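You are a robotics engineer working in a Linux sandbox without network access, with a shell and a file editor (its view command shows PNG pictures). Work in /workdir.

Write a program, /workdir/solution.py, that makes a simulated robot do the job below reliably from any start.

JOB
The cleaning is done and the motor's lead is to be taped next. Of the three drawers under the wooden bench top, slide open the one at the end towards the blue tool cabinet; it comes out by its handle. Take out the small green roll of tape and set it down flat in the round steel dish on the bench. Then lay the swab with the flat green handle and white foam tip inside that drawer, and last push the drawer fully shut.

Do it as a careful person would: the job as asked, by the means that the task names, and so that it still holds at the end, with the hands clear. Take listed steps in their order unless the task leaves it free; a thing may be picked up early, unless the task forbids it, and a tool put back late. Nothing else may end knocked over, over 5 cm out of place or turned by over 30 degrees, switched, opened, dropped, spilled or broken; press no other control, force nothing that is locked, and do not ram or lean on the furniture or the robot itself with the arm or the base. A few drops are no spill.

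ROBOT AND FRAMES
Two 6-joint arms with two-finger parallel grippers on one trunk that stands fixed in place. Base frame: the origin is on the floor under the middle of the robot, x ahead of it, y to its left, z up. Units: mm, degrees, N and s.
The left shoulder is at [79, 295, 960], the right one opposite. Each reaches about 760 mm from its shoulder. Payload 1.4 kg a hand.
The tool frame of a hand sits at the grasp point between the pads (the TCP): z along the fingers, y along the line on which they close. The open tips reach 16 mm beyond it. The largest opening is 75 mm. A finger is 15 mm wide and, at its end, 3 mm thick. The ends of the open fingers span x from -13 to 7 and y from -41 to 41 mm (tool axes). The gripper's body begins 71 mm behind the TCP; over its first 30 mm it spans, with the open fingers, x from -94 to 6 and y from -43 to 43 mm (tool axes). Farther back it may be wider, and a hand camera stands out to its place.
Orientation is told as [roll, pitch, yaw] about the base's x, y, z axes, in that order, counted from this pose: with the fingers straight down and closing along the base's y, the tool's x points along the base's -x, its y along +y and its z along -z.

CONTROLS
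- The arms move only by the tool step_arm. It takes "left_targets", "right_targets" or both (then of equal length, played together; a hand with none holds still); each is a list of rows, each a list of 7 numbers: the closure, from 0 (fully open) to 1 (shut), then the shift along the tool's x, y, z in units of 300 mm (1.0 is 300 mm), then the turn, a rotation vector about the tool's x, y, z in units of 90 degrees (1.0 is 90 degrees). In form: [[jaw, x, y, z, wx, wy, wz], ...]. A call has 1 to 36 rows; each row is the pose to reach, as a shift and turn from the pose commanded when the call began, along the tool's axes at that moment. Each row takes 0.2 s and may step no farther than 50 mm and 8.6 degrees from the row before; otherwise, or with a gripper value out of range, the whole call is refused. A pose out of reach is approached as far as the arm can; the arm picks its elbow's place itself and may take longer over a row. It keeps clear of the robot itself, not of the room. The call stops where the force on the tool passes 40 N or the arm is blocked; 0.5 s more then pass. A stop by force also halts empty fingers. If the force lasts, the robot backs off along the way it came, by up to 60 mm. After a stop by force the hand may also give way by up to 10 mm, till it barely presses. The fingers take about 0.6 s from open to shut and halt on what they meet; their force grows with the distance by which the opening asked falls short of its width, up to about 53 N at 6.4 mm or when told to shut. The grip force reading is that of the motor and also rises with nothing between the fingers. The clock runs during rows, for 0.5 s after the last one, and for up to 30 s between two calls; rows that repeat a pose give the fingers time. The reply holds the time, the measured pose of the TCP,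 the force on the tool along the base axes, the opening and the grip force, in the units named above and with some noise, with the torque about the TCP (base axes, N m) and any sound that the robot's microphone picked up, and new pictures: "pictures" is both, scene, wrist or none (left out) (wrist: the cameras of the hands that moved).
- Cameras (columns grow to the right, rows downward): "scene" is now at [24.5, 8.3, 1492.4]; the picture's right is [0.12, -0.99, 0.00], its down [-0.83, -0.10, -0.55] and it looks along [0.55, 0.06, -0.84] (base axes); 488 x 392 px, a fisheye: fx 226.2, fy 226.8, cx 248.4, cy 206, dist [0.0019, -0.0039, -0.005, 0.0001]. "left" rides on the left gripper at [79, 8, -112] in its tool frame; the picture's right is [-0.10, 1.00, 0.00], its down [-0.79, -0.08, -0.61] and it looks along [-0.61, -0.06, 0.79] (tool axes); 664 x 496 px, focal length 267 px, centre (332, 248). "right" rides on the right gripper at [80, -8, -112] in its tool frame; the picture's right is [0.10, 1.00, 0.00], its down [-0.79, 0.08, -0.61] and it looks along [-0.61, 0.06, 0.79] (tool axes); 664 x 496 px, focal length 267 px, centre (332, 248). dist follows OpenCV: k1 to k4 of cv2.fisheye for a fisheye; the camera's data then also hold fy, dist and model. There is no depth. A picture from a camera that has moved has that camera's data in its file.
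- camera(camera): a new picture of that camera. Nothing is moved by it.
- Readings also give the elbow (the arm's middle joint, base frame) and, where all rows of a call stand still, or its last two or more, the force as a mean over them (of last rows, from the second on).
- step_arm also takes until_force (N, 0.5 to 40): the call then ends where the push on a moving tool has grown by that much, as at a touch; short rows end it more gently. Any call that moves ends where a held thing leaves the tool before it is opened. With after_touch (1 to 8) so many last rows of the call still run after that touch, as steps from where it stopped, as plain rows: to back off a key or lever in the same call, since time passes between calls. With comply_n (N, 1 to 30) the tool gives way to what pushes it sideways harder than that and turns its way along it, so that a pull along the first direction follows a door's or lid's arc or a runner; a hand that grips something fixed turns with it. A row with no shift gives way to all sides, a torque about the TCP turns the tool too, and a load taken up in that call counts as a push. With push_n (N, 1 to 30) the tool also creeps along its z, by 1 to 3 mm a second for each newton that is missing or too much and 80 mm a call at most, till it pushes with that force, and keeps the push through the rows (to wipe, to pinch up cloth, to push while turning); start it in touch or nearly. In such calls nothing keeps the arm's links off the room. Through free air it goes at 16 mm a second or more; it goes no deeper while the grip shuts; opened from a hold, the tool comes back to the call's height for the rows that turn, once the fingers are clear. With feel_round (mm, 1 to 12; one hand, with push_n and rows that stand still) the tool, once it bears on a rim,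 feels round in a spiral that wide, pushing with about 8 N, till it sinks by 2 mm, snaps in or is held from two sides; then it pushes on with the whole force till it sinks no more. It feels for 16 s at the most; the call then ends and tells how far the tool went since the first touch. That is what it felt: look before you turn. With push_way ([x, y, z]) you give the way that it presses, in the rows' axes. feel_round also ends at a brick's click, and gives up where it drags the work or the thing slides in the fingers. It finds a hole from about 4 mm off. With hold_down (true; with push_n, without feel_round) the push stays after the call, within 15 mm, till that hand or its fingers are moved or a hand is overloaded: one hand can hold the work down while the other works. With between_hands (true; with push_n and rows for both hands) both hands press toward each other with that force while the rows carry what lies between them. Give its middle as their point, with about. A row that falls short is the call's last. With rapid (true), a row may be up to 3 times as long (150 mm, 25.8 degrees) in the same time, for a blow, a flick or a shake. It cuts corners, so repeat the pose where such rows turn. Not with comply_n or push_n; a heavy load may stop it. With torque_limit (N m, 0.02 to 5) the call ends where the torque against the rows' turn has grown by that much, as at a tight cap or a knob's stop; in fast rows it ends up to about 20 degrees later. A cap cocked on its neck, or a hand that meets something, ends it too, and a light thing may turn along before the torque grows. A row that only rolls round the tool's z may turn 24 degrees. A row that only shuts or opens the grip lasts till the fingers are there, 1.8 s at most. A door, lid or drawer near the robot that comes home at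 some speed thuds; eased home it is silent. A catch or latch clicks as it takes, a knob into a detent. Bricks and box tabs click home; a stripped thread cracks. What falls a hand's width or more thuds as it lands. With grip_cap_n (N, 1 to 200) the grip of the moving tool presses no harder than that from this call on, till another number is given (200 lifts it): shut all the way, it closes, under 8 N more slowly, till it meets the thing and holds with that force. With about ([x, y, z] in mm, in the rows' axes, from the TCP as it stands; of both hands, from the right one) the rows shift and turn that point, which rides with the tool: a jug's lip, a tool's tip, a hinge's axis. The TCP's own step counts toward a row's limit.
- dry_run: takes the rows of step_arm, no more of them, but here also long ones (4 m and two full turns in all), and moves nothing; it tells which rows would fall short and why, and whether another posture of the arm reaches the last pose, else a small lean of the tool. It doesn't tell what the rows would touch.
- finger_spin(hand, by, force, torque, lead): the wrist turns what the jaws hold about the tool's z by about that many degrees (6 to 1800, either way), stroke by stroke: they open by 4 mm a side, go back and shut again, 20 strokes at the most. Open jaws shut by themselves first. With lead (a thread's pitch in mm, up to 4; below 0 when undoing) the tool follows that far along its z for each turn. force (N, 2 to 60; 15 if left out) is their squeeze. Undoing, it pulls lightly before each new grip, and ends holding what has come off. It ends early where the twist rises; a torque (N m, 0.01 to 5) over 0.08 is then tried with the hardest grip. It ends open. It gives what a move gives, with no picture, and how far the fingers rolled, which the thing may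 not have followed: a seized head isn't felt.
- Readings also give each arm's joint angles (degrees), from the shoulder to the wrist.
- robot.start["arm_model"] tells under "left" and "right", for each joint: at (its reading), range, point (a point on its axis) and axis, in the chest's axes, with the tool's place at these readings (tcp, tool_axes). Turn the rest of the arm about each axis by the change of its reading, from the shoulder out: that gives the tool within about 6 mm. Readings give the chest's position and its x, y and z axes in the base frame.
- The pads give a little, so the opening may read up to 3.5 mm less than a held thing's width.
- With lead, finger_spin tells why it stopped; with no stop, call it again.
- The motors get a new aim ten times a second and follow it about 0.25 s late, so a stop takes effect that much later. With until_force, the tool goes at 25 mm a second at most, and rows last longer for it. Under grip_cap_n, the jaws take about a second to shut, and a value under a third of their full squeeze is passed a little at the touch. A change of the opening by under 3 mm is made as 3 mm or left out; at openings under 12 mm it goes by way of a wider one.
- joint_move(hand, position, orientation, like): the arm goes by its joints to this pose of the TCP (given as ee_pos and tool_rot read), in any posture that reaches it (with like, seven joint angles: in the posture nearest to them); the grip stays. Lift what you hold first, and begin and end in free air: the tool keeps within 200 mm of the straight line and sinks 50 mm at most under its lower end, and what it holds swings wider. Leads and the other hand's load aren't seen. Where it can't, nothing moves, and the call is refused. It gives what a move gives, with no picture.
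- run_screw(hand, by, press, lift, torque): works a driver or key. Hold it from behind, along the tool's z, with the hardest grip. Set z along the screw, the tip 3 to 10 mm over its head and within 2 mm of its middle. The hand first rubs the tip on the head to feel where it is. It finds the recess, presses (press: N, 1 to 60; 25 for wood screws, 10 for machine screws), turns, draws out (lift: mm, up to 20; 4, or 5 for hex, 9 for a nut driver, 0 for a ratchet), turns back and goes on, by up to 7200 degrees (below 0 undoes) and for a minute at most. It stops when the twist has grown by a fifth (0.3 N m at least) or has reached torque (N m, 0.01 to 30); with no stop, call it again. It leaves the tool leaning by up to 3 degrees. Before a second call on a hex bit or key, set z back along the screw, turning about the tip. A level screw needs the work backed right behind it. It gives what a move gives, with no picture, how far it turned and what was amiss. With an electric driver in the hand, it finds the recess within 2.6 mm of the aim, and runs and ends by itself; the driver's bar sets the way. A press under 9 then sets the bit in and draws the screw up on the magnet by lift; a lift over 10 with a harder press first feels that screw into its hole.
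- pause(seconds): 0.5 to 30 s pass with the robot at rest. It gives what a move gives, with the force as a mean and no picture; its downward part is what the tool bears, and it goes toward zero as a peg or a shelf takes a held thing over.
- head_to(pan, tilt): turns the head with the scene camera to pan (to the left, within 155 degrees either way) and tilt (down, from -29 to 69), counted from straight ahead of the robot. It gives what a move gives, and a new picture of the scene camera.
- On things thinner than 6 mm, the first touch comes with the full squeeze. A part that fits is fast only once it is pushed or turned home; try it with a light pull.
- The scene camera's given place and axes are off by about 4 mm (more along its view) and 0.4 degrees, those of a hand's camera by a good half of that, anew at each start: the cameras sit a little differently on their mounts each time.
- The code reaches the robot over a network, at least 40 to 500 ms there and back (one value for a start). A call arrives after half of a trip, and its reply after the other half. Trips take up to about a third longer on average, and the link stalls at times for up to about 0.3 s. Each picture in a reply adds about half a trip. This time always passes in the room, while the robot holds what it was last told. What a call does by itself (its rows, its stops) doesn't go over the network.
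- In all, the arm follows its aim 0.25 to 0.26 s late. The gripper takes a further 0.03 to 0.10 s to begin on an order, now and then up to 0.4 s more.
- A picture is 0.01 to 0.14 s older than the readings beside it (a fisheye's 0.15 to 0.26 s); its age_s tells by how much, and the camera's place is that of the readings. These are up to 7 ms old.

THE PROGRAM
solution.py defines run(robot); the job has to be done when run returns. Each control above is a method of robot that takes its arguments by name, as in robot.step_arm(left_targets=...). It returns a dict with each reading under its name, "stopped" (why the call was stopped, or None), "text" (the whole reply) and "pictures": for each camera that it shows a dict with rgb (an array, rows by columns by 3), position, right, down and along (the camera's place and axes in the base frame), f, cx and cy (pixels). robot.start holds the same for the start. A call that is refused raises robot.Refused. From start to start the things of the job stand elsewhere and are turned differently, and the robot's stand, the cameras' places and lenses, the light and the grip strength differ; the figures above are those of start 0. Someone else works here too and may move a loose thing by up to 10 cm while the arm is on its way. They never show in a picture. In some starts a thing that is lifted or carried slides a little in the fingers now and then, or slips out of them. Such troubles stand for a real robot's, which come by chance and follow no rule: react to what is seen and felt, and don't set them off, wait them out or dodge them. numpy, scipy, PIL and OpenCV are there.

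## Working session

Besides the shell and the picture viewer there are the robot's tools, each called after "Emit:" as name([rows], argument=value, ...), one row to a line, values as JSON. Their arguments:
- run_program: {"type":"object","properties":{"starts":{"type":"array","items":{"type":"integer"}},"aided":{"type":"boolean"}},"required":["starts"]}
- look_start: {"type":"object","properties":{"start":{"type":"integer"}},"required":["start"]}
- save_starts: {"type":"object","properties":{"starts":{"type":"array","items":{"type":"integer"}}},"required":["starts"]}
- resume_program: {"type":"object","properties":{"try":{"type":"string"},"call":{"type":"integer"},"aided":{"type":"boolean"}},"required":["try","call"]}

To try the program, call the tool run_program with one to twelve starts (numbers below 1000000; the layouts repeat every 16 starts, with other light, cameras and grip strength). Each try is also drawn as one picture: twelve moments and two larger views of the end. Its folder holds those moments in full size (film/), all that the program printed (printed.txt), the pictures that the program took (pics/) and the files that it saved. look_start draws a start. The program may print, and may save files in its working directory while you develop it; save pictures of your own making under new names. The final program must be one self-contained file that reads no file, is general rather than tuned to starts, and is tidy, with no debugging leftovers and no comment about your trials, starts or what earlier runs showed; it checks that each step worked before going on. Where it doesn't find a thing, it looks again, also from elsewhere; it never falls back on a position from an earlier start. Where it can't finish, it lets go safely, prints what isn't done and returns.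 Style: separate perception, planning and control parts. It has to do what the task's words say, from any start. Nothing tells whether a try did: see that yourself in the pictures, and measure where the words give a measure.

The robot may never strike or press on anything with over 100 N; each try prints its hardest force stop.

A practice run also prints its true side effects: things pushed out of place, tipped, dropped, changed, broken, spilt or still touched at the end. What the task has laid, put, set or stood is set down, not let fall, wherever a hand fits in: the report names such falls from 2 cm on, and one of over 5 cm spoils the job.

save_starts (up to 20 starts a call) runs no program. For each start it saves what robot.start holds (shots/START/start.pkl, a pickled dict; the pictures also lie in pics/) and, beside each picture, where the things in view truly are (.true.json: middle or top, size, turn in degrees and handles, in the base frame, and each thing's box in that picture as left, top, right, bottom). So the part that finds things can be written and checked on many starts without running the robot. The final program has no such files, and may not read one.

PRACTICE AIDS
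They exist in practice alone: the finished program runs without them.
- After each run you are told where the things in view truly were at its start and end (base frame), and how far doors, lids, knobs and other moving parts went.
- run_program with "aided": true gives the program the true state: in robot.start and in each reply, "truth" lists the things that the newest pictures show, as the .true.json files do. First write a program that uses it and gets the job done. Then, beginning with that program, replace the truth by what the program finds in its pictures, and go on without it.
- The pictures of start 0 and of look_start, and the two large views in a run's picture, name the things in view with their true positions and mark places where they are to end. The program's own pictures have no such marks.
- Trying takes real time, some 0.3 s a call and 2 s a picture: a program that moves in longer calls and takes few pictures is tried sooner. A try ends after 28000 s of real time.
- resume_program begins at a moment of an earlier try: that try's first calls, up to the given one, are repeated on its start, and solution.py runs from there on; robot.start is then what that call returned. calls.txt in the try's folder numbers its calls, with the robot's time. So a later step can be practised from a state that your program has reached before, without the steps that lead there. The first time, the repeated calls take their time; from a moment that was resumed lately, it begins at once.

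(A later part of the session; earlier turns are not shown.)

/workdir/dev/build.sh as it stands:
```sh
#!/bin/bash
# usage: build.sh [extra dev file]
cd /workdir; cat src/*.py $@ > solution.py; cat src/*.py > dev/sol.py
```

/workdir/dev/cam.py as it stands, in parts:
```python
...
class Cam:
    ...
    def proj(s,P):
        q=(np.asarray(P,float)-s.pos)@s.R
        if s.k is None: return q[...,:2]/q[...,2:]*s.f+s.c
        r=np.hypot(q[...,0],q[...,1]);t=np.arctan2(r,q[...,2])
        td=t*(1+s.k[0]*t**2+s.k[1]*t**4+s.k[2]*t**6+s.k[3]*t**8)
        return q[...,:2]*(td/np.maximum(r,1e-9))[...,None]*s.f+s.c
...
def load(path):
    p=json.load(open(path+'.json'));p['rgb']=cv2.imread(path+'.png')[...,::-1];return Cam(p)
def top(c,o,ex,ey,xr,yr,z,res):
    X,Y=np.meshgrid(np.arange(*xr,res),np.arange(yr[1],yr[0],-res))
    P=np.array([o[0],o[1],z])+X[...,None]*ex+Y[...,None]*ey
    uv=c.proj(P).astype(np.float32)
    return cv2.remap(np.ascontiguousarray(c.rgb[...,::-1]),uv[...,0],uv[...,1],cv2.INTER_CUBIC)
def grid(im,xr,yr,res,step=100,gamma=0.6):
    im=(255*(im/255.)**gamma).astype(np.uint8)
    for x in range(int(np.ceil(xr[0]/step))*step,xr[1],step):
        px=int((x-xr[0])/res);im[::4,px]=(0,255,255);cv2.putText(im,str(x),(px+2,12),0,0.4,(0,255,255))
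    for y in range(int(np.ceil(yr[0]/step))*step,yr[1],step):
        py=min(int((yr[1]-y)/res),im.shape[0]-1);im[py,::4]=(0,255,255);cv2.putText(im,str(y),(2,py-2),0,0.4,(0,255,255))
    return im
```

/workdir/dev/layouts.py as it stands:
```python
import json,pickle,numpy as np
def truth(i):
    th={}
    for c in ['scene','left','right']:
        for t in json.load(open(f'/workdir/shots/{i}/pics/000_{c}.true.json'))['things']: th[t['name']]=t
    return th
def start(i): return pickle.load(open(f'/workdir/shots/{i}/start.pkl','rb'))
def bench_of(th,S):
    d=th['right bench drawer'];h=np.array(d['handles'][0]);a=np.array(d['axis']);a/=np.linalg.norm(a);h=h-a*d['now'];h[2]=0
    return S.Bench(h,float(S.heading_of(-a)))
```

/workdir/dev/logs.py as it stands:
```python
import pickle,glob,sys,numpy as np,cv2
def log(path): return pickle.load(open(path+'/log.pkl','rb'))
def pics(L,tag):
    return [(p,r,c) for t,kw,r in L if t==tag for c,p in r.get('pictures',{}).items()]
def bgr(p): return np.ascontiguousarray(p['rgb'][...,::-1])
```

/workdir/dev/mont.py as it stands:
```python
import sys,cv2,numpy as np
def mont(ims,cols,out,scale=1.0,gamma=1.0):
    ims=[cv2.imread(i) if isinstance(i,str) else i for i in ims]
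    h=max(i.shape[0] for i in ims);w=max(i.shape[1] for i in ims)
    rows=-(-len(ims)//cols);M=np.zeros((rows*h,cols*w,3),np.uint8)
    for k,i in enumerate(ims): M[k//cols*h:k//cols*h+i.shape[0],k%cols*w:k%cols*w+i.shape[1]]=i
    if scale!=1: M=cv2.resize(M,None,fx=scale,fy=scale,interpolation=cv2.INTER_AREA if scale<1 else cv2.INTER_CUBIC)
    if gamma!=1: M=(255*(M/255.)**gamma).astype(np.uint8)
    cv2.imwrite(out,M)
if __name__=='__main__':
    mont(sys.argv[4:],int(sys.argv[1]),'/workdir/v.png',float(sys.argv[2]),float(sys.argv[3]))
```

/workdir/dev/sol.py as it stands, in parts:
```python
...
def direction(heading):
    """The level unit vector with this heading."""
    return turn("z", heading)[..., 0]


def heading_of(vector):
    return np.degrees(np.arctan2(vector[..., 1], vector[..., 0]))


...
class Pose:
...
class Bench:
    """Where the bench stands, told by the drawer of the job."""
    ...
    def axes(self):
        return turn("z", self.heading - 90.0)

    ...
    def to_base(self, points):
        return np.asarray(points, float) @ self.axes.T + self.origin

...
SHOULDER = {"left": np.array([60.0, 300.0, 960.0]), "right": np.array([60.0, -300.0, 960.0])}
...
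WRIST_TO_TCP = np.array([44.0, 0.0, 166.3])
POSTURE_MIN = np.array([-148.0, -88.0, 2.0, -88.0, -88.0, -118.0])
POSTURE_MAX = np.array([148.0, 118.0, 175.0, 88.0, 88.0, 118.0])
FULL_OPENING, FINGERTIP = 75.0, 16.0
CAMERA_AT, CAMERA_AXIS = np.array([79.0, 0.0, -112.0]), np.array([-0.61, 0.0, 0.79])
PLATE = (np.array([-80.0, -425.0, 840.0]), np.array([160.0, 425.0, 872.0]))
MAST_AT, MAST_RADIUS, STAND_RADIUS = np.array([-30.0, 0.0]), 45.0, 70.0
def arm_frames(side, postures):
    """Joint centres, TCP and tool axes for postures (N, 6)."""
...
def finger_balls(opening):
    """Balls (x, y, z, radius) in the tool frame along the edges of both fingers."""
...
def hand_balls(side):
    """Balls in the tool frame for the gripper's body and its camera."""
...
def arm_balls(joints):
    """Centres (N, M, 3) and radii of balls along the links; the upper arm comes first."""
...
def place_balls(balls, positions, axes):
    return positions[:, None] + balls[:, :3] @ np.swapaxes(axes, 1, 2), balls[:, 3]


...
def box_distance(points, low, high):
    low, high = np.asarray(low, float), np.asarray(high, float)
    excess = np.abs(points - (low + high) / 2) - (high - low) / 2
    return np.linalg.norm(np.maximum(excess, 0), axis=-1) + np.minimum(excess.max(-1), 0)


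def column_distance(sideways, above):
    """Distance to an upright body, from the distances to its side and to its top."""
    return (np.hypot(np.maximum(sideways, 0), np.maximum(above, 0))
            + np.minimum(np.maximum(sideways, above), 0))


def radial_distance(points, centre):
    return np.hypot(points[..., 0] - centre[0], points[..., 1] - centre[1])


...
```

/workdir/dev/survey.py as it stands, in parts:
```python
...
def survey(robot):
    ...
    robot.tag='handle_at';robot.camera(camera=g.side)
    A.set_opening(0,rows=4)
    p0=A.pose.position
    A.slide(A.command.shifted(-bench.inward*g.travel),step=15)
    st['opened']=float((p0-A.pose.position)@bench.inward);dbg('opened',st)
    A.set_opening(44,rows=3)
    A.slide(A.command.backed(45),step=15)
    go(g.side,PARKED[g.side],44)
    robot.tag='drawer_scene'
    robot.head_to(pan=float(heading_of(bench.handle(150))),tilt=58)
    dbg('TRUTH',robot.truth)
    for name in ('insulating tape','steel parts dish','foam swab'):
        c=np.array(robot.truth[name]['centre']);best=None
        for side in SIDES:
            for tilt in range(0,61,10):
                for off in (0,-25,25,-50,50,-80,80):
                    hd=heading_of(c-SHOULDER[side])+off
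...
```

```bash
cd /workdir && cat > dev/t6.py <<'E'
import sys;sys.path.insert(0,'dev')
import pickle,re,numpy as np
import sol as S
from scipy import optimize
np.set_printoptions(precision=1,suppress=True,linewidth=200)
B,F=pickle.load(open('dev/bf.pkl','rb'))
B=np.vstack([B,[[46.5,56.4,130,23.4,-54.4,33.6],[43.2,60.8,124.6,29.4,-55.3,27.9],[29.4,57.7,141.2,-4.9,-60.8,3.2]]])
def balls(q):
    joints,pos,ax=S.arm_frames('left',q);links,lr=S.arm_balls(joints)
    hand,hr=S.place_balls(np.vstack([S.hand_balls('left'),S.finger_balls(44)]),pos,ax)
    return np.concatenate([links,hand],1)[:,6:],np.concatenate([lr,hr])[6:]
P,R=balls(B);PF,_=balls(F)
def other(P): 
    return np.min([S.radial_distance(P,S.MAST_AT)-S.MAST_RADIUS,S.column_distance(S.radial_distance(P,(0,0))-S.STAND_RADIUS,P[...,2]-840)]+[S.column_distance(S.radial_distance(P,b)-50,np.abs(P[...,2]-930)-70) for b in S.SHOULDER.values()],0)
def dist(x,P): return (np.minimum(S.box_distance(P,x[:3],x[3:6]),other(P))-R)
def res(x): return np.concatenate([dist(x,P).min(1),np.minimum(dist(x,PF[::3]).min(1),0)*.5])
x=optimize.least_squares(res,[-80,-425,830,165,425,872.],loss='soft_l1',f_scale=3,diff_step=1e-3).x
print(x);d=dist(x,P);k=d.argmin(1);dm=d.min(1);print(np.percentile(dm,[0,10,25,50,75,90,100]),dm[-3:])
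for i in np.argsort(-dm)[:25]: print(round(dm[i]),k[i]+6,P[i,k[i]],B[i])
for g in sorted(set(np.minimum(k+6,34))):
    s=np.minimum(k+6,34)==g
    print(g,s.sum(),np.percentile(dm[s],[0,10,50,90,100]))
E
python3 dev/t6.py
```

```text
[-203.4 -478.6  790.7  166.7  435.   860.1]
[-14.4  -6.4  -3.2   0.4   7.2  12.2  23.5] [12.4  3.2  3.2]
24 8 [224.2  -8.2 842.7] [-62.   99.3  74.3 -77.6 -50.6 -71.4]
22 17 [199.6 336.5 883.4] [ -1.1  17.3 142.1  64.4  54.7  34.6]
22 37 [190.6 329.2 817.7] [-26.5  44.9 122.4  68.5  18.6  70.2]
22 19 [142.7 474.6 865. ] [ 73.1  34.1 124.9  60.4 -44.3 -80.3]
21 17 [205.2 263.5 861.6] [-15.5  30.  134.6  54.3  26.1  87.6]
20 17 [178.5 327.2 896.5] [ -9.  -11.  158.1  48.4  59.4  45.6]
19 19 [140.  471.8 866. ] [ 74.   26.5 131.5  48.8 -43.3 -88.5]
16 19 [200.4 369.5 827. ] [ 31.2  39.8 131.3  60.5 -38.4 -46.8]
15 17 [199.7 223.3 825.6] [-21.9  25.7 144.   28.6  11.2  87.7]
15 22 [179.9 465.  796.1] [  58.1   49.5  121.    46.3   -6.1 -101.1]
15 17 [198.5 434.8 867.5] [ 38.3   7.5 146.5  22.5  35.8  91.6]
15 19 [112.5 231.2 758.1] [  0.3  96.7 123.6  58.3 -73.9 -98.2]
14 25 [199.1 315.  792.6] [  7.7  41.8 139.1  29.2  16.  -78.6]
14 104 [168.4 439.7 878. ] [ 75.5   4.  148.6  30.3 -45.6 -54.5]
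14 19 [198.6 236.4 830.7] [  1.1  32.2 148.2  23.7 -72.6 -88.2]
14 99 [185.  398.3 838.3] [ -1.5  37.5 146.5  20.6  56.   62. ]
13 19 [139.3 282.  987.4] [ 10.9  -6.8 143.7  84.8 -46.1 -85.6]
13 22 [134.2 462.5 874.6] [ 89.2  30.8 140.   50.7 -77.2 -26.7]
13 99 [184.2 262.4 821.4] [  0.2  19.3 148.   27.9 -37.7  77.5]
12 63 [164.6 449.7 789.9] [ 46.4  35.3 120.1  53.    4.3  55.7]
12 32 [130.7 376.4 761.3] [ 46.5  56.4 130.   23.4 -54.4  33.6]
12 19 [193.6 253.1 776.9] [  7.1  67.8 126.   70.8 -72.2 -24.8]
12 75 [179.4 289.2 867.7] [-40.4   7.3 143.1  53.2  37.9   4.7]
12 38 [167.9 426.1 873.4] [ 90.2  25.1 126.2  76.2 -49.   37.6]
12 99 [182.8 221.  852.8] [-11.2  -2.2 156.5  17.9 -39.4  60.7]
8 2 [ 9.3 10.8 16.4 22.1 23.5]
13 38 [-5.2 -3.7 -1.4  1.5  3.1]
15 7 [-12.4 -11.9  -3.2  -1.3   0. ]
17 11 [-8.4 -1.2 11.2 20.6 22.4]
19 12 [-13.8  -4.4  12.8  18.9  21.9]
22 3 [ 7.9  9.  13.1 14.5 14.8]
23 14 [-7.6  0.3  6.7 10.7 11.2]
25 4 [-4.  -1.1  6.5 12.3 14.5]
27 2 [-12.3 -11.9 -10.6  -9.2  -8.9]
29 1 [-9.8 -9.8 -9.8 -9.8 -9.8]
30 2 [-9.8 -9.2 -6.9 -4.5 -3.9]
31 2 [-7.1 -6.6 -4.3 -2.  -1.5]
32 76 [-14.4  -6.8  -1.9   2.4  12.4]
33 1 [-2.7 -2.7 -2.7 -2.7 -2.7]
34 39 [-9.4  1.4  7.9 12.6 22.3]
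```

```bash
cd /workdir && python3 - <<'E'
import pickle,re,numpy as np
np.set_printoptions(precision=1,suppress=True,linewidth=200)
out=pickle.load(open('runs/009_start2/probe.pkl','rb'))
for Q,t in out:
    m=re.search(r"\(row (\d+): ([^;]*); short by ([\d.]+) mm and ([\d.]+)",t)
    if m and int(m[1])>15 and 'body' not in m[2]: print(m[2][:20],Q[int(m[1])-2],Q[int(m[1])-1],m[3],m[4])
s=pickle.load(open('shots/0/start.pkl','rb'))
for j in s['arm_model']['left']['joints'] if 'joints' in s['arm_model']['left'] else [s['arm_model']['left']]: print(j)
E
```

```text
joint 6 at its end ( [ -68.2   57.8   87.9   21.9   81.4 -122.1] [ -68.8   58.3   86.5   26.8   81.5 -126.2] 7.0 0.0
joint 3 at its end ( [-14.   -4.  176.1 -61.   39.3  31.1] [-14.1  -5.1 177.2 -61.   39.4  31. ] 7.0 0.0
joint 3 at its end ( [  9.2  -7.4 175.8 -43.6 -12.5 -53.2] [ 10.   -9.  176.7 -42.8 -13.1 -52.7] 6.0 0.0
joint 4 at its end ( [-39.8  45.4 152.3 -90.2  50.9  81. ] [-39.8  46.9 152.4 -91.7  50.9  81. ] 7.0 1.0
joint 6 at its end ( [  24.3    7.2  168.5  -26.1   74.1 -121.2] [  23.5    7.3  168.7  -23.6   74.5 -124. ] 6.0 0.0
joint 3 at its end ( [  1.3 -20.8 175.9 -11.1   6.4  98.4] [  2.4 -22.9 176.7  -9.9   5.8  99.3] 6.0 0.0
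joint 3 at its end ( [  4.4  12.  175.6 -70.4 -50.4  58.5] [  4.9  11.8 176.6 -70.9 -50.9  58.9] 5.0 0.0
joint 4 at its end ( [-15.1  71.4 145.3 -89.8  64.5 -41.9] [-14.5  72.3 145.9 -92.1  64.  -41.1] 6.0 0.0
joint 3 at its end ( [-13.5  -9.6 175.7 -78.6  -0.2  15.4] [-13.7 -10.2 176.8 -79.1  -0.   15.4] 6.0 0.0
joint 4 at its end ( [ -6.4  47.3 162.  -89.2  -9.9   5.5] [ -6.3  48.8 162.6 -91.3 -10.    5.6] 5.0 0.0
joint 3 at its end ( [ 26.8  -0.1 175.4 -42.   17.8 -54. ] [ 26.8   0.2 176.5 -43.4  17.8 -53.9] 4.0 0.0
joint 3 at its end ( [-10.5   1.6 175.9 -42.9  18.1 -68.4] [ -9.9   2.5 177.  -45.   17.7 -68. ] 6.0 0.0
joint 4 at its end ( [ 44.8  39.  163.4 -90.3  11.2  46.3] [ 45.8  40.1 163.9 -92.   10.3  46.7] 7.0 0.0
joint 4 at its end ( [-22.8  53.4 157.6 -91.6 -60.2   2.3] [-24.   54.5 157.8 -93.9 -59.2   1.2] 8.0 1.0
joint 4 at its end ( [-24.4  48.9 162.1 -91.6  63.4 -91. ] [-24.3  50.7 162.5 -93.8  63.4 -91. ] 7.0 1.0
{'at': [14.18, 10.84, 0.0, 86.24, 82.79, 89.53, 14.24], 'range': [[-148.0, 173.0], [-88.0, 118.0], [0.0, 0.0], [2.0, 175.0], [-88.0, 88.0], [2.0, 178.0], [-118.0, 118.0]], 'point': [[60.0, 300.0, -40.9], [79.4, 295.1, 0.0], [79.4, 295.1, 0.0], [127.5, 282.9, 259.3], [370.4, 221.6, 288.7], [408.9, 211.9, 214.8], [370.6, 221.2, 179.4]], 'axis': [[0.0, 0.0, -1.0], [0.2449, 0.9695, 0.0], [0.0, 0.0, 0.0], [0.2449, 0.9695, 0.0], [0.2449, 0.9695, 0.0], [0.9695, -0.2449, 0.0024], [-0.0003, 0.0086, 1.0]], 'slides': [False, False, False, False, False, False, False], 'tcp': [326.6, 220.1, 48.4], 'tool_axes': [[-1.0, -0.0011, -0.0003], [-0.0011, 1.0, -0.0086], [0.0003, -0.0086, -1.0]]}
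```

```bash
cd /workdir && python3 - <<'E'
import re
s=open('src/10_base.py').read()
s=s.replace("PLATE = (np.array([-80.0, -425.0, 840.0]), np.array([160.0, 425.0, 872.0]))","PLATE = (np.array([-90.0, -445.0, 782.0]), np.array([176.0, 445.0, 872.0]))")
s=s.replace("POSTURE_MIN = np.array([-148.0, -88.0, 2.0, -88.0, -88.0, -118.0])\nPOSTURE_MAX = np.array([148.0, 118.0, 175.0, 88.0, 88.0, 118.0])","POSTURE_MIN = np.array([-146.0, -86.0, 2.0, -86.0, -86.0, -116.0])\nPOSTURE_MAX = np.array([146.0, 116.0, 173.0, 86.0, 86.0, 116.0])")
open('src/10_base.py','w').write(s)
E
dev/build.sh; cat > dev/data.py <<'E'
import sys;sys.path.insert(0,'/workdir/dev')
import glob,numpy as np,cv2
from logs import *
from mont import mont
import sol as S
from scipy.spatial.transform import Rotation
np.set_printoptions(precision=1,suppress=True,linewidth=200)
def runs(pat='00[58]'): return sorted(glob.glob(f'/workdir/runs/{pat}_start*'),key=lambda d:int(d.split('start')[-1]))
def truth_at(L,i):
    th={}
    for t,kw,r in L[:i+1]:
        for x in r.get('truth',[]) or []: th[x['name']]=x
    return th
def shots(L,tag):
    """(picture, truth so far, last readings)"""
    out=[];last=L[0][2]
    for i,(t,kw,r) in enumerate(L):
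        if 'left_ee_pos' in r: last=r
        if t==tag:
            for c,p in r.get('pictures',{}).items(): out.append((p,truth_at(L,i),last,c))
    return out
def pose(r,side): return S.Pose(np.array(r[side+'_ee_pos']),Rotation.from_euler('xyz',r[side+'_tool_rot'],degrees=True).as_matrix()@S.FINGERS_DOWN)
def bench_of(th):
    d=th['right bench drawer'];h=np.array(d['handles'][0]);a=np.array(d['axis']);a/=np.linalg.norm(a);h=h-a*d['now'];h[2]=0
    return S.Bench(h,float(S.heading_of(-a)))
E
python3 - <<'E'
import sys;sys.path.insert(0,'/workdir/dev')
from data import *
from cam import *
ims=[]
for d in runs()[:16:2]:
    L=log(d);p,th,r,_=shots(L,'survey')[1];b=bench_of(th);c=Cam(p)
    xr,yr=(-1300,500),(-200,900)
    ims.append(grid(top(c,b.origin,b.axes[:,0],b.axes[:,1],xr,yr,800,3.5),xr,yr,3.5,200,0.8))
mont(ims,3,'v.png')
E
```

```text
(no output)
```

View /workdir/v.png

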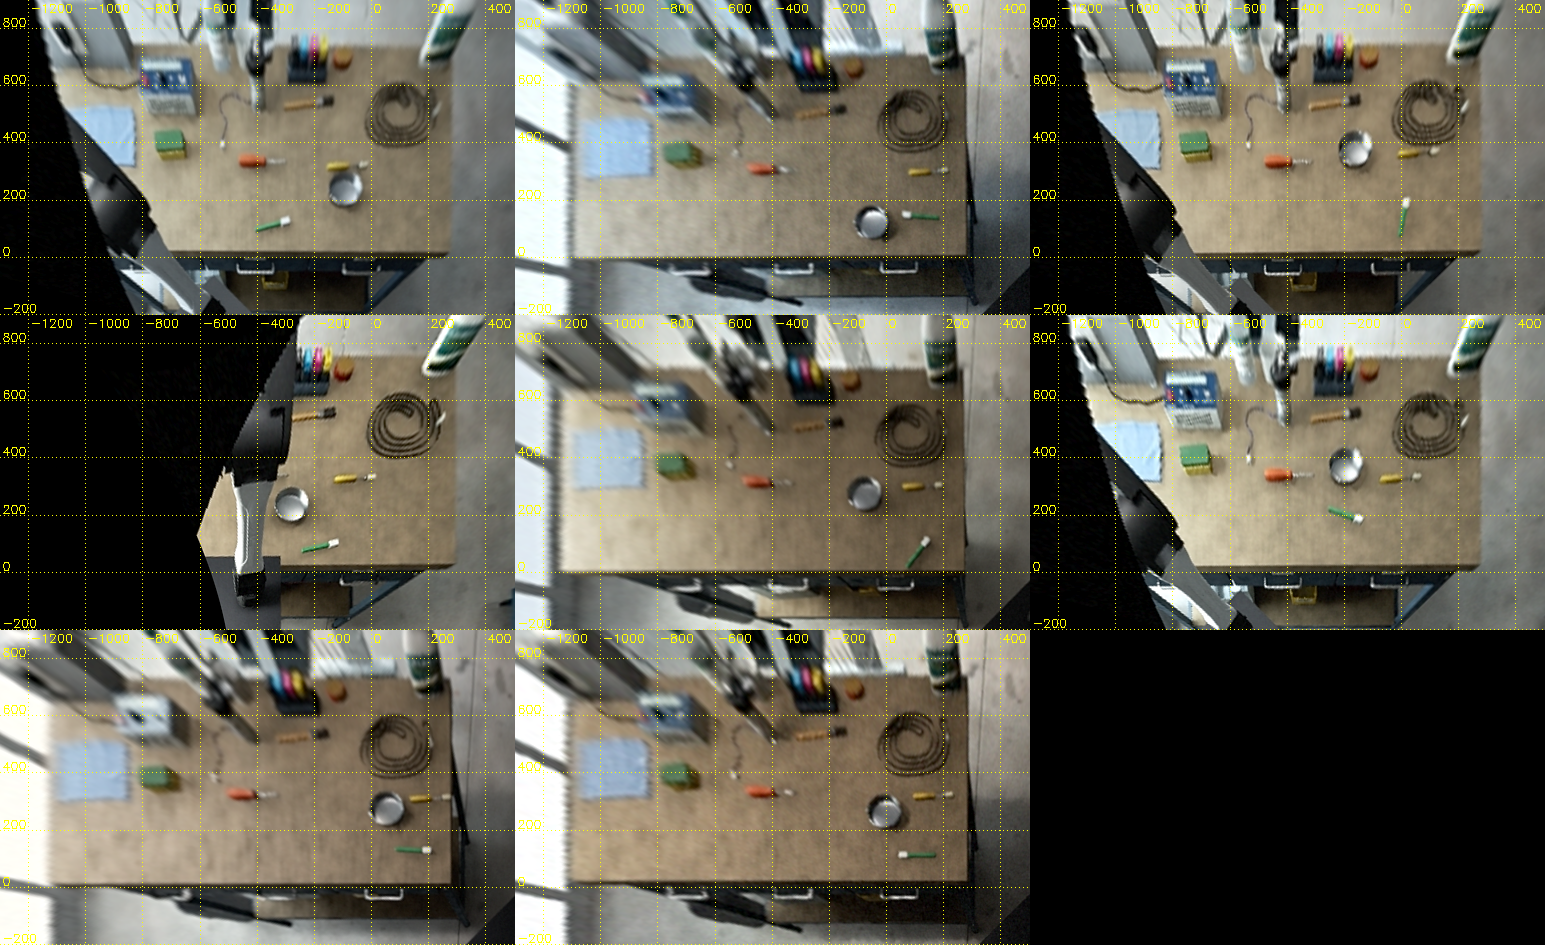

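```bash
cd /workdir && python3 - <<'E'
import sys;sys.path.insert(0,'/workdir/dev')
from data import *
ims=[]
for s in (16,18,22,27):
    d=[x for x in runs() if x.endswith(f'start{s}')][0]
    L=log(d)
    for tag in ('handle_pre','view insulating tape','view steel parts dish','view foam swab'):
        sh=shots(L,tag)
        ims.append(bgr(sh[0][0]) if sh else np.zeros((496,664,3),np.uint8))
mont(ims,4,'v.png',0.6,0.8)
E
```

```text
(no output)
```

View /workdir/v.png

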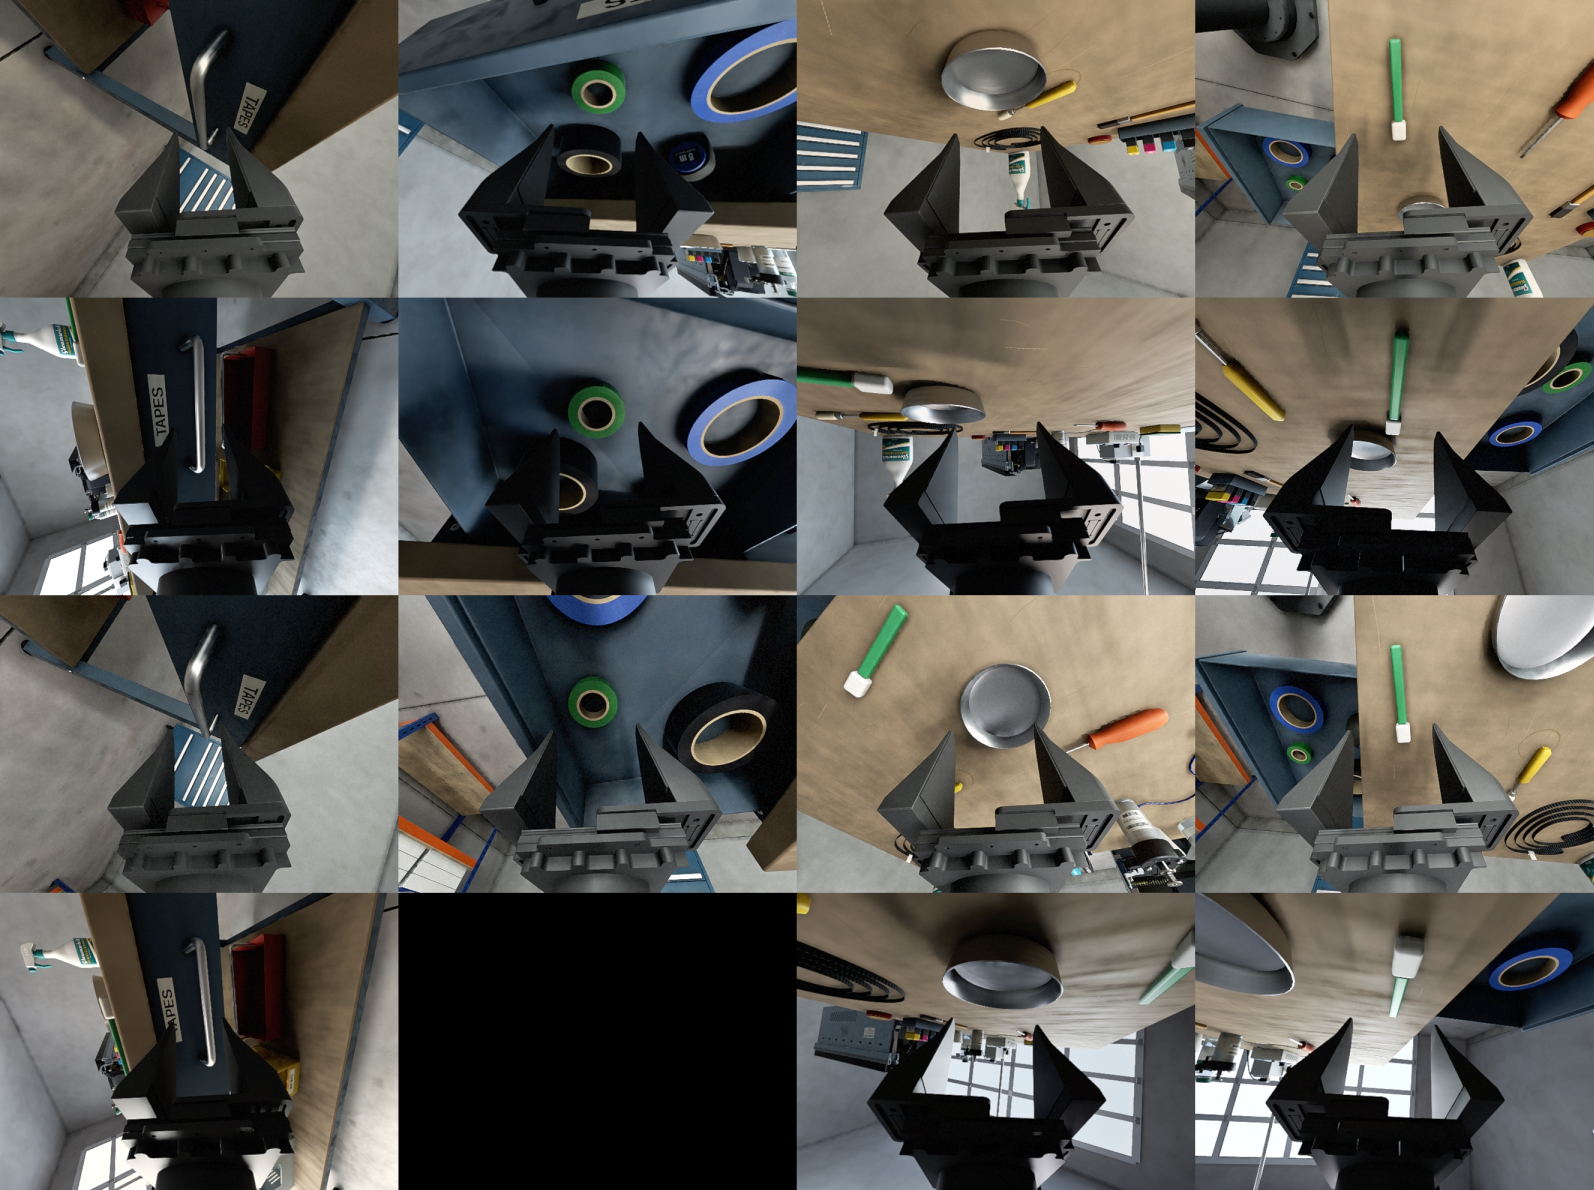

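```bash
cd /workdir && python3 - <<'E'
import sys;sys.path.insert(0,'/workdir/dev')
from data import *
from cam import *
ims=[]
for d in runs():
    L=log(d);sh=shots(L,'drawer_scene')
    if not sh: continue
    p,th,r,_=sh[0];b=bench_of(th);c=Cam(p);o=th['right bench drawer']['now']
    xr,yr=(-240,240),(-30,380)
    im=grid(top(c,b.origin-b.inward*o,b.axes[:,0],b.axes[:,1],xr,yr,668,1.6),xr,yr,1.6,200,0.55)
    cv2.putText(im,d[-2:],(250,250),0,.6,(255,255,255));ims.append(im)
mont(ims,5,'v.png')
E
```

```text
(no output)
```

View /workdir/v.png

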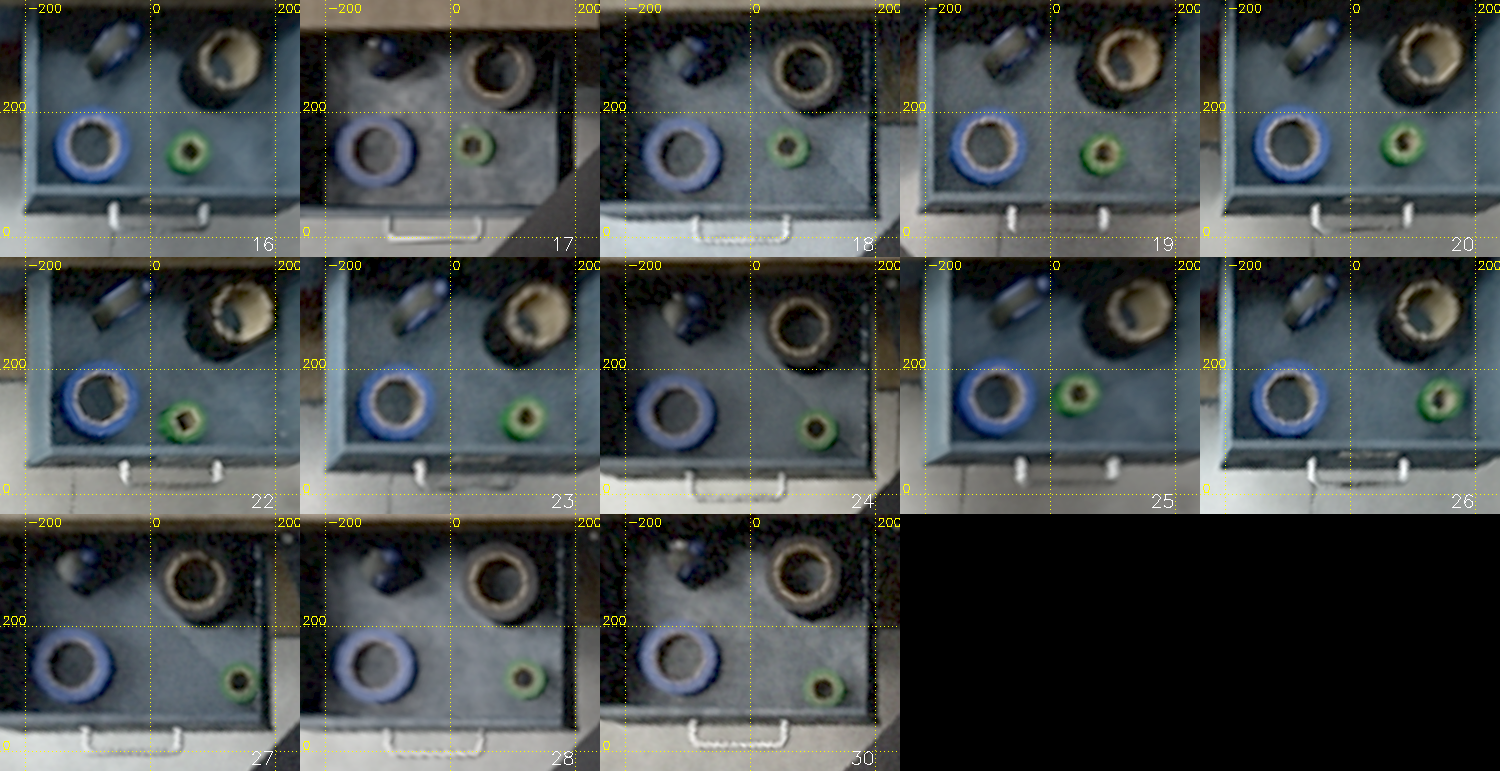

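```bash
cd /workdir && python3 - <<'E'
import sys;sys.path.insert(0,'/workdir/dev')
from data import *
from cam import *
np.set_printoptions(precision=2)
for d in runs():
    L=log(d);sv=shots(L,'survey');p,th,r,_=sv[1];b=bench_of(th);c=Cam(p)
    def feat(rgb):
        l=np.log(rgb.astype(np.float32)+8);return np.stack([l.mean(-1),l[...,0]-l[...,2],l[...,1]-(l[...,0]+l[...,2])/2],-1)
    F=feat(cv2.GaussianBlur(p['rgb'],(0,0),.7))
    al=np.concatenate([feat(x[0]['rgb'])[(x[0]['rgb'].min(-1)>40)&(x[0]['rgb'].max(-1)<235)] for x in sv]);wb=np.median(al,0);wb[0]=0
    def at(P,F=F,c=c):
        uv=np.round(c.proj(P)).astype(int);return F[uv[...,1],uv[...,0]]-wb
    U,V=np.meshgrid(np.arange(-400,260,20),np.arange(40,300,20));W=at(b.to_base(np.stack([U,V,U*0+800],-1))).reshape(-1,3)
    U,V=np.meshgrid(np.arange(-1100,-800,20),np.arange(40,250,20));P=b.to_base(np.stack([U,V,U*0+800],-1))
    W2=np.median(at(P).reshape(-1,3),0) if abs(b.heading+45)<5 else 0
    sw=th['foam swab'];e=S.direction(sw['yaw']);G=at(np.array(sw['centre'])+np.arange(-60,60,4)[:,None,None]*e+np.arange(-20,20,2)[None,:,None]*np.cross(e,[0,0,1]))
    g=G[np.arange(len(G)),G[...,2].argmax(1)]
    sh=shots(L,'drawer_scene');T=0
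    if sh:
        p2,t2,_,_=sh[0];c2=Cam(p2);F2=feat(cv2.GaussianBlur(p2['rgb'],(0,0),.7))
        G=at(np.array(t2['insulating tape']['centre'])+np.stack(np.meshgrid(np.arange(-40,40,2),np.arange(-40,40,2),[9]),-1),F2,c2).reshape(-1,3);T=G[np.argsort(G[:,2])[-200]]
    print(d[-2:],'wb',wb[1:],'wood',np.median(W,0),np.percentile(W[:,1],[15,85]),'far',W2,'swab',np.median(g,0),'tape',T)
E
```

```text
16 wb [-0.11  0.03] wood [4.7  0.41 0.03] [0.38 0.43] far 0 swab [4.37 0.03 0.42] tape [ 3.79 -0.29  0.52]
17 wb [0.   0.01] wood [4.36 0.42 0.02] [0.4  0.46] far [4.79 0.33 0.02] swab [ 4.   -0.07  0.46] tape [4.09 0.04 0.25]
18 wb [-0.09  0.03] wood [4.57 0.37 0.02] [0.32 0.43] far [5.17 0.18 0.01] swab [3.97 0.01 0.47] tape [4.2  0.12 0.3 ]
19 wb [0.07 0.01] wood [4.67 0.42 0.03] [0.38 0.44] far 0 swab [ 4.38 -0.07  0.52] tape [4.03 0.16 0.5 ]
20 wb [-0.02  0.03] wood [4.75 0.41 0.03] [0.39 0.42] far 0 swab [ 4.37 -0.04  0.49] tape [ 3.97 -0.07  0.54]
21 wb [0.07 0.05] wood [4.49 0.39 0.03] [0.35 0.42] far [5.2  0.2  0.02] swab [ 3.91 -0.01  0.51] tape 0
22 wb [0.01 0.04] wood [4.7  0.38 0.03] [0.24 0.39] far 0 swab [ 4.24 -0.07  0.55] tape [ 3.81 -0.01  0.63]
23 wb [0.   0.02] wood [4.79 0.4  0.03] [0.36 0.41] far 0 swab [ 4.87 -0.04  0.37] tape [3.88 0.08 0.58]
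24 wb [0.05 0.03] wood [4.36 0.39 0.03] [0.36 0.43] far [5.24 0.15 0.02] swab [ 3.61 -0.04  0.52] tape [ 3.88 -0.02  0.36]
25 wb [0.01 0.02] wood [4.47 0.39 0.03] [0.36 0.4 ] far 0 swab [ 4.21 -0.04  0.49] tape [ 2.96 -0.52  0.64]
26 wb [-0.04  0.04] wood [4.75 0.38 0.03] [0.35 0.4 ] far 0 swab [ 4.52 -0.06  0.44] tape [ 3.97 -0.03  0.54]
27 wb [-0.04  0.02] wood [4.56 0.36 0.03] [0.32 0.41] far [5.26 0.18 0.02] swab [ 4.2  -0.03  0.42] tape [ 4.01 -0.04  0.35]
28 wb [0.03 0.02] wood [4.65 0.33 0.01] [0.29 0.39] far [5.14 0.21 0.01] swab [ 4.21 -0.07  0.45] tape [4.31 0.01 0.27]
29 wb [0.03 0.02] wood [4.68 0.37 0.02] [0.33 0.43] far [5.32 0.16 0.01] swab [ 3.8  -0.06  0.58] tape 0
30 wb [0.06 0.02] wood [4.54 0.4  0.02] [0.37 0.44] far [4.98 0.31 0.03] swab [ 4.01 -0.02  0.45] tape [4.31 0.08 0.27]
31 wb [0.05 0.01] wood [4.83 0.35 0.02] [0.31 0.39] far [5.33 0.19 0.02] swab [ 4.37 -0.01  0.42] tape 0
```

```bash
cd /workdir && python3 - <<'E'
import sys;sys.path.insert(0,'/workdir/dev')
from data import *
from layouts import *
for i in range(0,16,3):
    s=start(i)
    for c,p in s['pictures'].items():
        if c=='scene' and i>3: continue
        e=''
        if c!='scene':
            P=pose(s,c);e=(P.axes.T@(np.array(p['position'])-P.position),(P.axes.T@np.array(p['along'])*100))
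        print(i,c,{k:v for k,v in p.items() if k not in('rgb','position','right','down','along')},p['rgb'].shape,e)
print([k for k in s])
L=log(runs()[0]);print([ (t,list(r)) for t,kw,r in L if t=='survey'][0])
print(np.array(s['pictures']['scene']['right']))
E
cat > /tmp/a.py <<'E'
import sys;sys.path.insert(0,'/workdir/dev')
from data import *
ims=[]
for s in (16,18,22):
    L=log([x for x in runs() if x.endswith(f'start{s}')][0])
    ims+=[bgr(x[0]) for x in shots(L,'survey')[::-1]]
mont(ims,3,'/workdir/v.png',0.8,0.8)
E
python3 /tmp/a.py
```

```text
0 scene {'f': 226.2, 'cx': 248.4, 'cy': 206.0, 'fy': 226.8, 'dist': array([ 0., -0., -0.,  0.]), 'model': 'fisheye', 'age_s': 0.17} (392, 488, 3) 
0 right {'f': 266.9, 'cx': 332.0, 'cy': 248.0, 'age_s': 0.023} (496, 664, 3) (array([  79. ,   -8.3, -112.1]), array([-60.9,   6.1,  79.1]))
0 left {'f': 266.9, 'cx': 332.0, 'cy': 248.0, 'age_s': 0.044} (496, 664, 3) (array([  79. ,    8.4, -111.6]), array([-60.9,  -5.9,  79.1]))
3 scene {'f': 226.2, 'cx': 248.4, 'cy': 206.0, 'fy': 226.8, 'dist': array([ 0., -0., -0.,  0.]), 'model': 'fisheye', 'age_s': 0.213} (392, 488, 3) 
3 right {'f': 266.9, 'cx': 332.0, 'cy': 248.0, 'age_s': 0.026} (496, 664, 3) (array([  79.5,   -8.4, -112.2]), array([-60.9,   5.9,  79.1]))
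3 left {'f': 266.9, 'cx': 332.0, 'cy': 248.0, 'age_s': 0.045} (496, 664, 3) (array([  79.2,    8. , -111.5]), array([-60.9,  -6.1,  79.1]))
6 right {'f': 266.9, 'cx': 332.0, 'cy': 248.0, 'age_s': 0.104} (496, 664, 3) (array([  79. ,   -8. , -111.8]), array([-61.,   6.,  79.]))
6 left {'f': 266.9, 'cx': 332.0, 'cy': 248.0, 'age_s': 0.102} (496, 664, 3) (array([  79.5,    8.2, -111.8]), array([-61. ,  -5.9,  79. ]))
9 right {'f': 266.9, 'cx': 332.0, 'cy': 248.0, 'age_s': 0.055} (496, 664, 3) (array([  79.9,   -8.6, -111.9]), array([-61. ,   6.2,  79. ]))
9 left {'f': 266.9, 'cx': 332.0, 'cy': 248.0, 'age_s': 0.035} (496, 664, 3) (array([  78.7,    7.5, -111.5]), array([-60.9,  -5.8,  79.1]))
12 right {'f': 266.9, 'cx': 332.0, 'cy': 248.0, 'age_s': 0.034} (496, 664, 3) (array([  79.4,   -8.2, -112.2]), array([-61. ,   5.7,  79. ]))
12 left {'f': 266.9, 'cx': 332.0, 'cy': 248.0, 'age_s': 0.035} (496, 664, 3) (array([  79.2,    8.1, -111.8]), array([-60.9,  -6.2,  79.1]))
15 right {'f': 266.9, 'cx': 332.0, 'cy': 248.0, 'age_s': 0.032} (496, 664, 3) (array([  79.7,   -8. , -112.2]), array([-60.8,   5.9,  79.1]))
15 left {'f': 266.9, 'cx': 332.0, 'cy': 248.0, 'age_s': 0.034} (496, 664, 3) (array([  79.1,    7.8, -111.9]), array([-60.8,  -6. ,  79.1]))
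['stopped', 'text', 'time_s', 'left_ee_pos', 'left_tool_rot', 'left_wrist_force', 'left_ft_torque', 'left_opening', 'left_finger_force', 'left_joint angles', 'left_elbow', 'right_ee_pos', 'right_tool_rot', 'right_wrist_force', 'right_ft_torque', 'right_opening', 'right_finger_force', 'right_joint angles', 'right_elbow', 'chest position', 'chest axes', 'head pan, tilt', 'pictures', 'arm_model']
('survey', ['stopped', 'text', 'time_s', 'left_ee_pos', 'left_tool_rot', 'left_wrist_force', 'left_ft_torque', 'left_opening', 'left_finger_force', 'left_joint angles', 'left_elbow', 'right_ee_pos', 'right_tool_rot', 'right_wrist_force', 'right_ft_torque', 'right_opening', 'right_finger_force', 'right_joint angles', 'right_elbow', 'chest position', 'chest axes', 'head pan, tilt', 'truth', 'pictures'])
[-0.5 -0.9  0. ]
```

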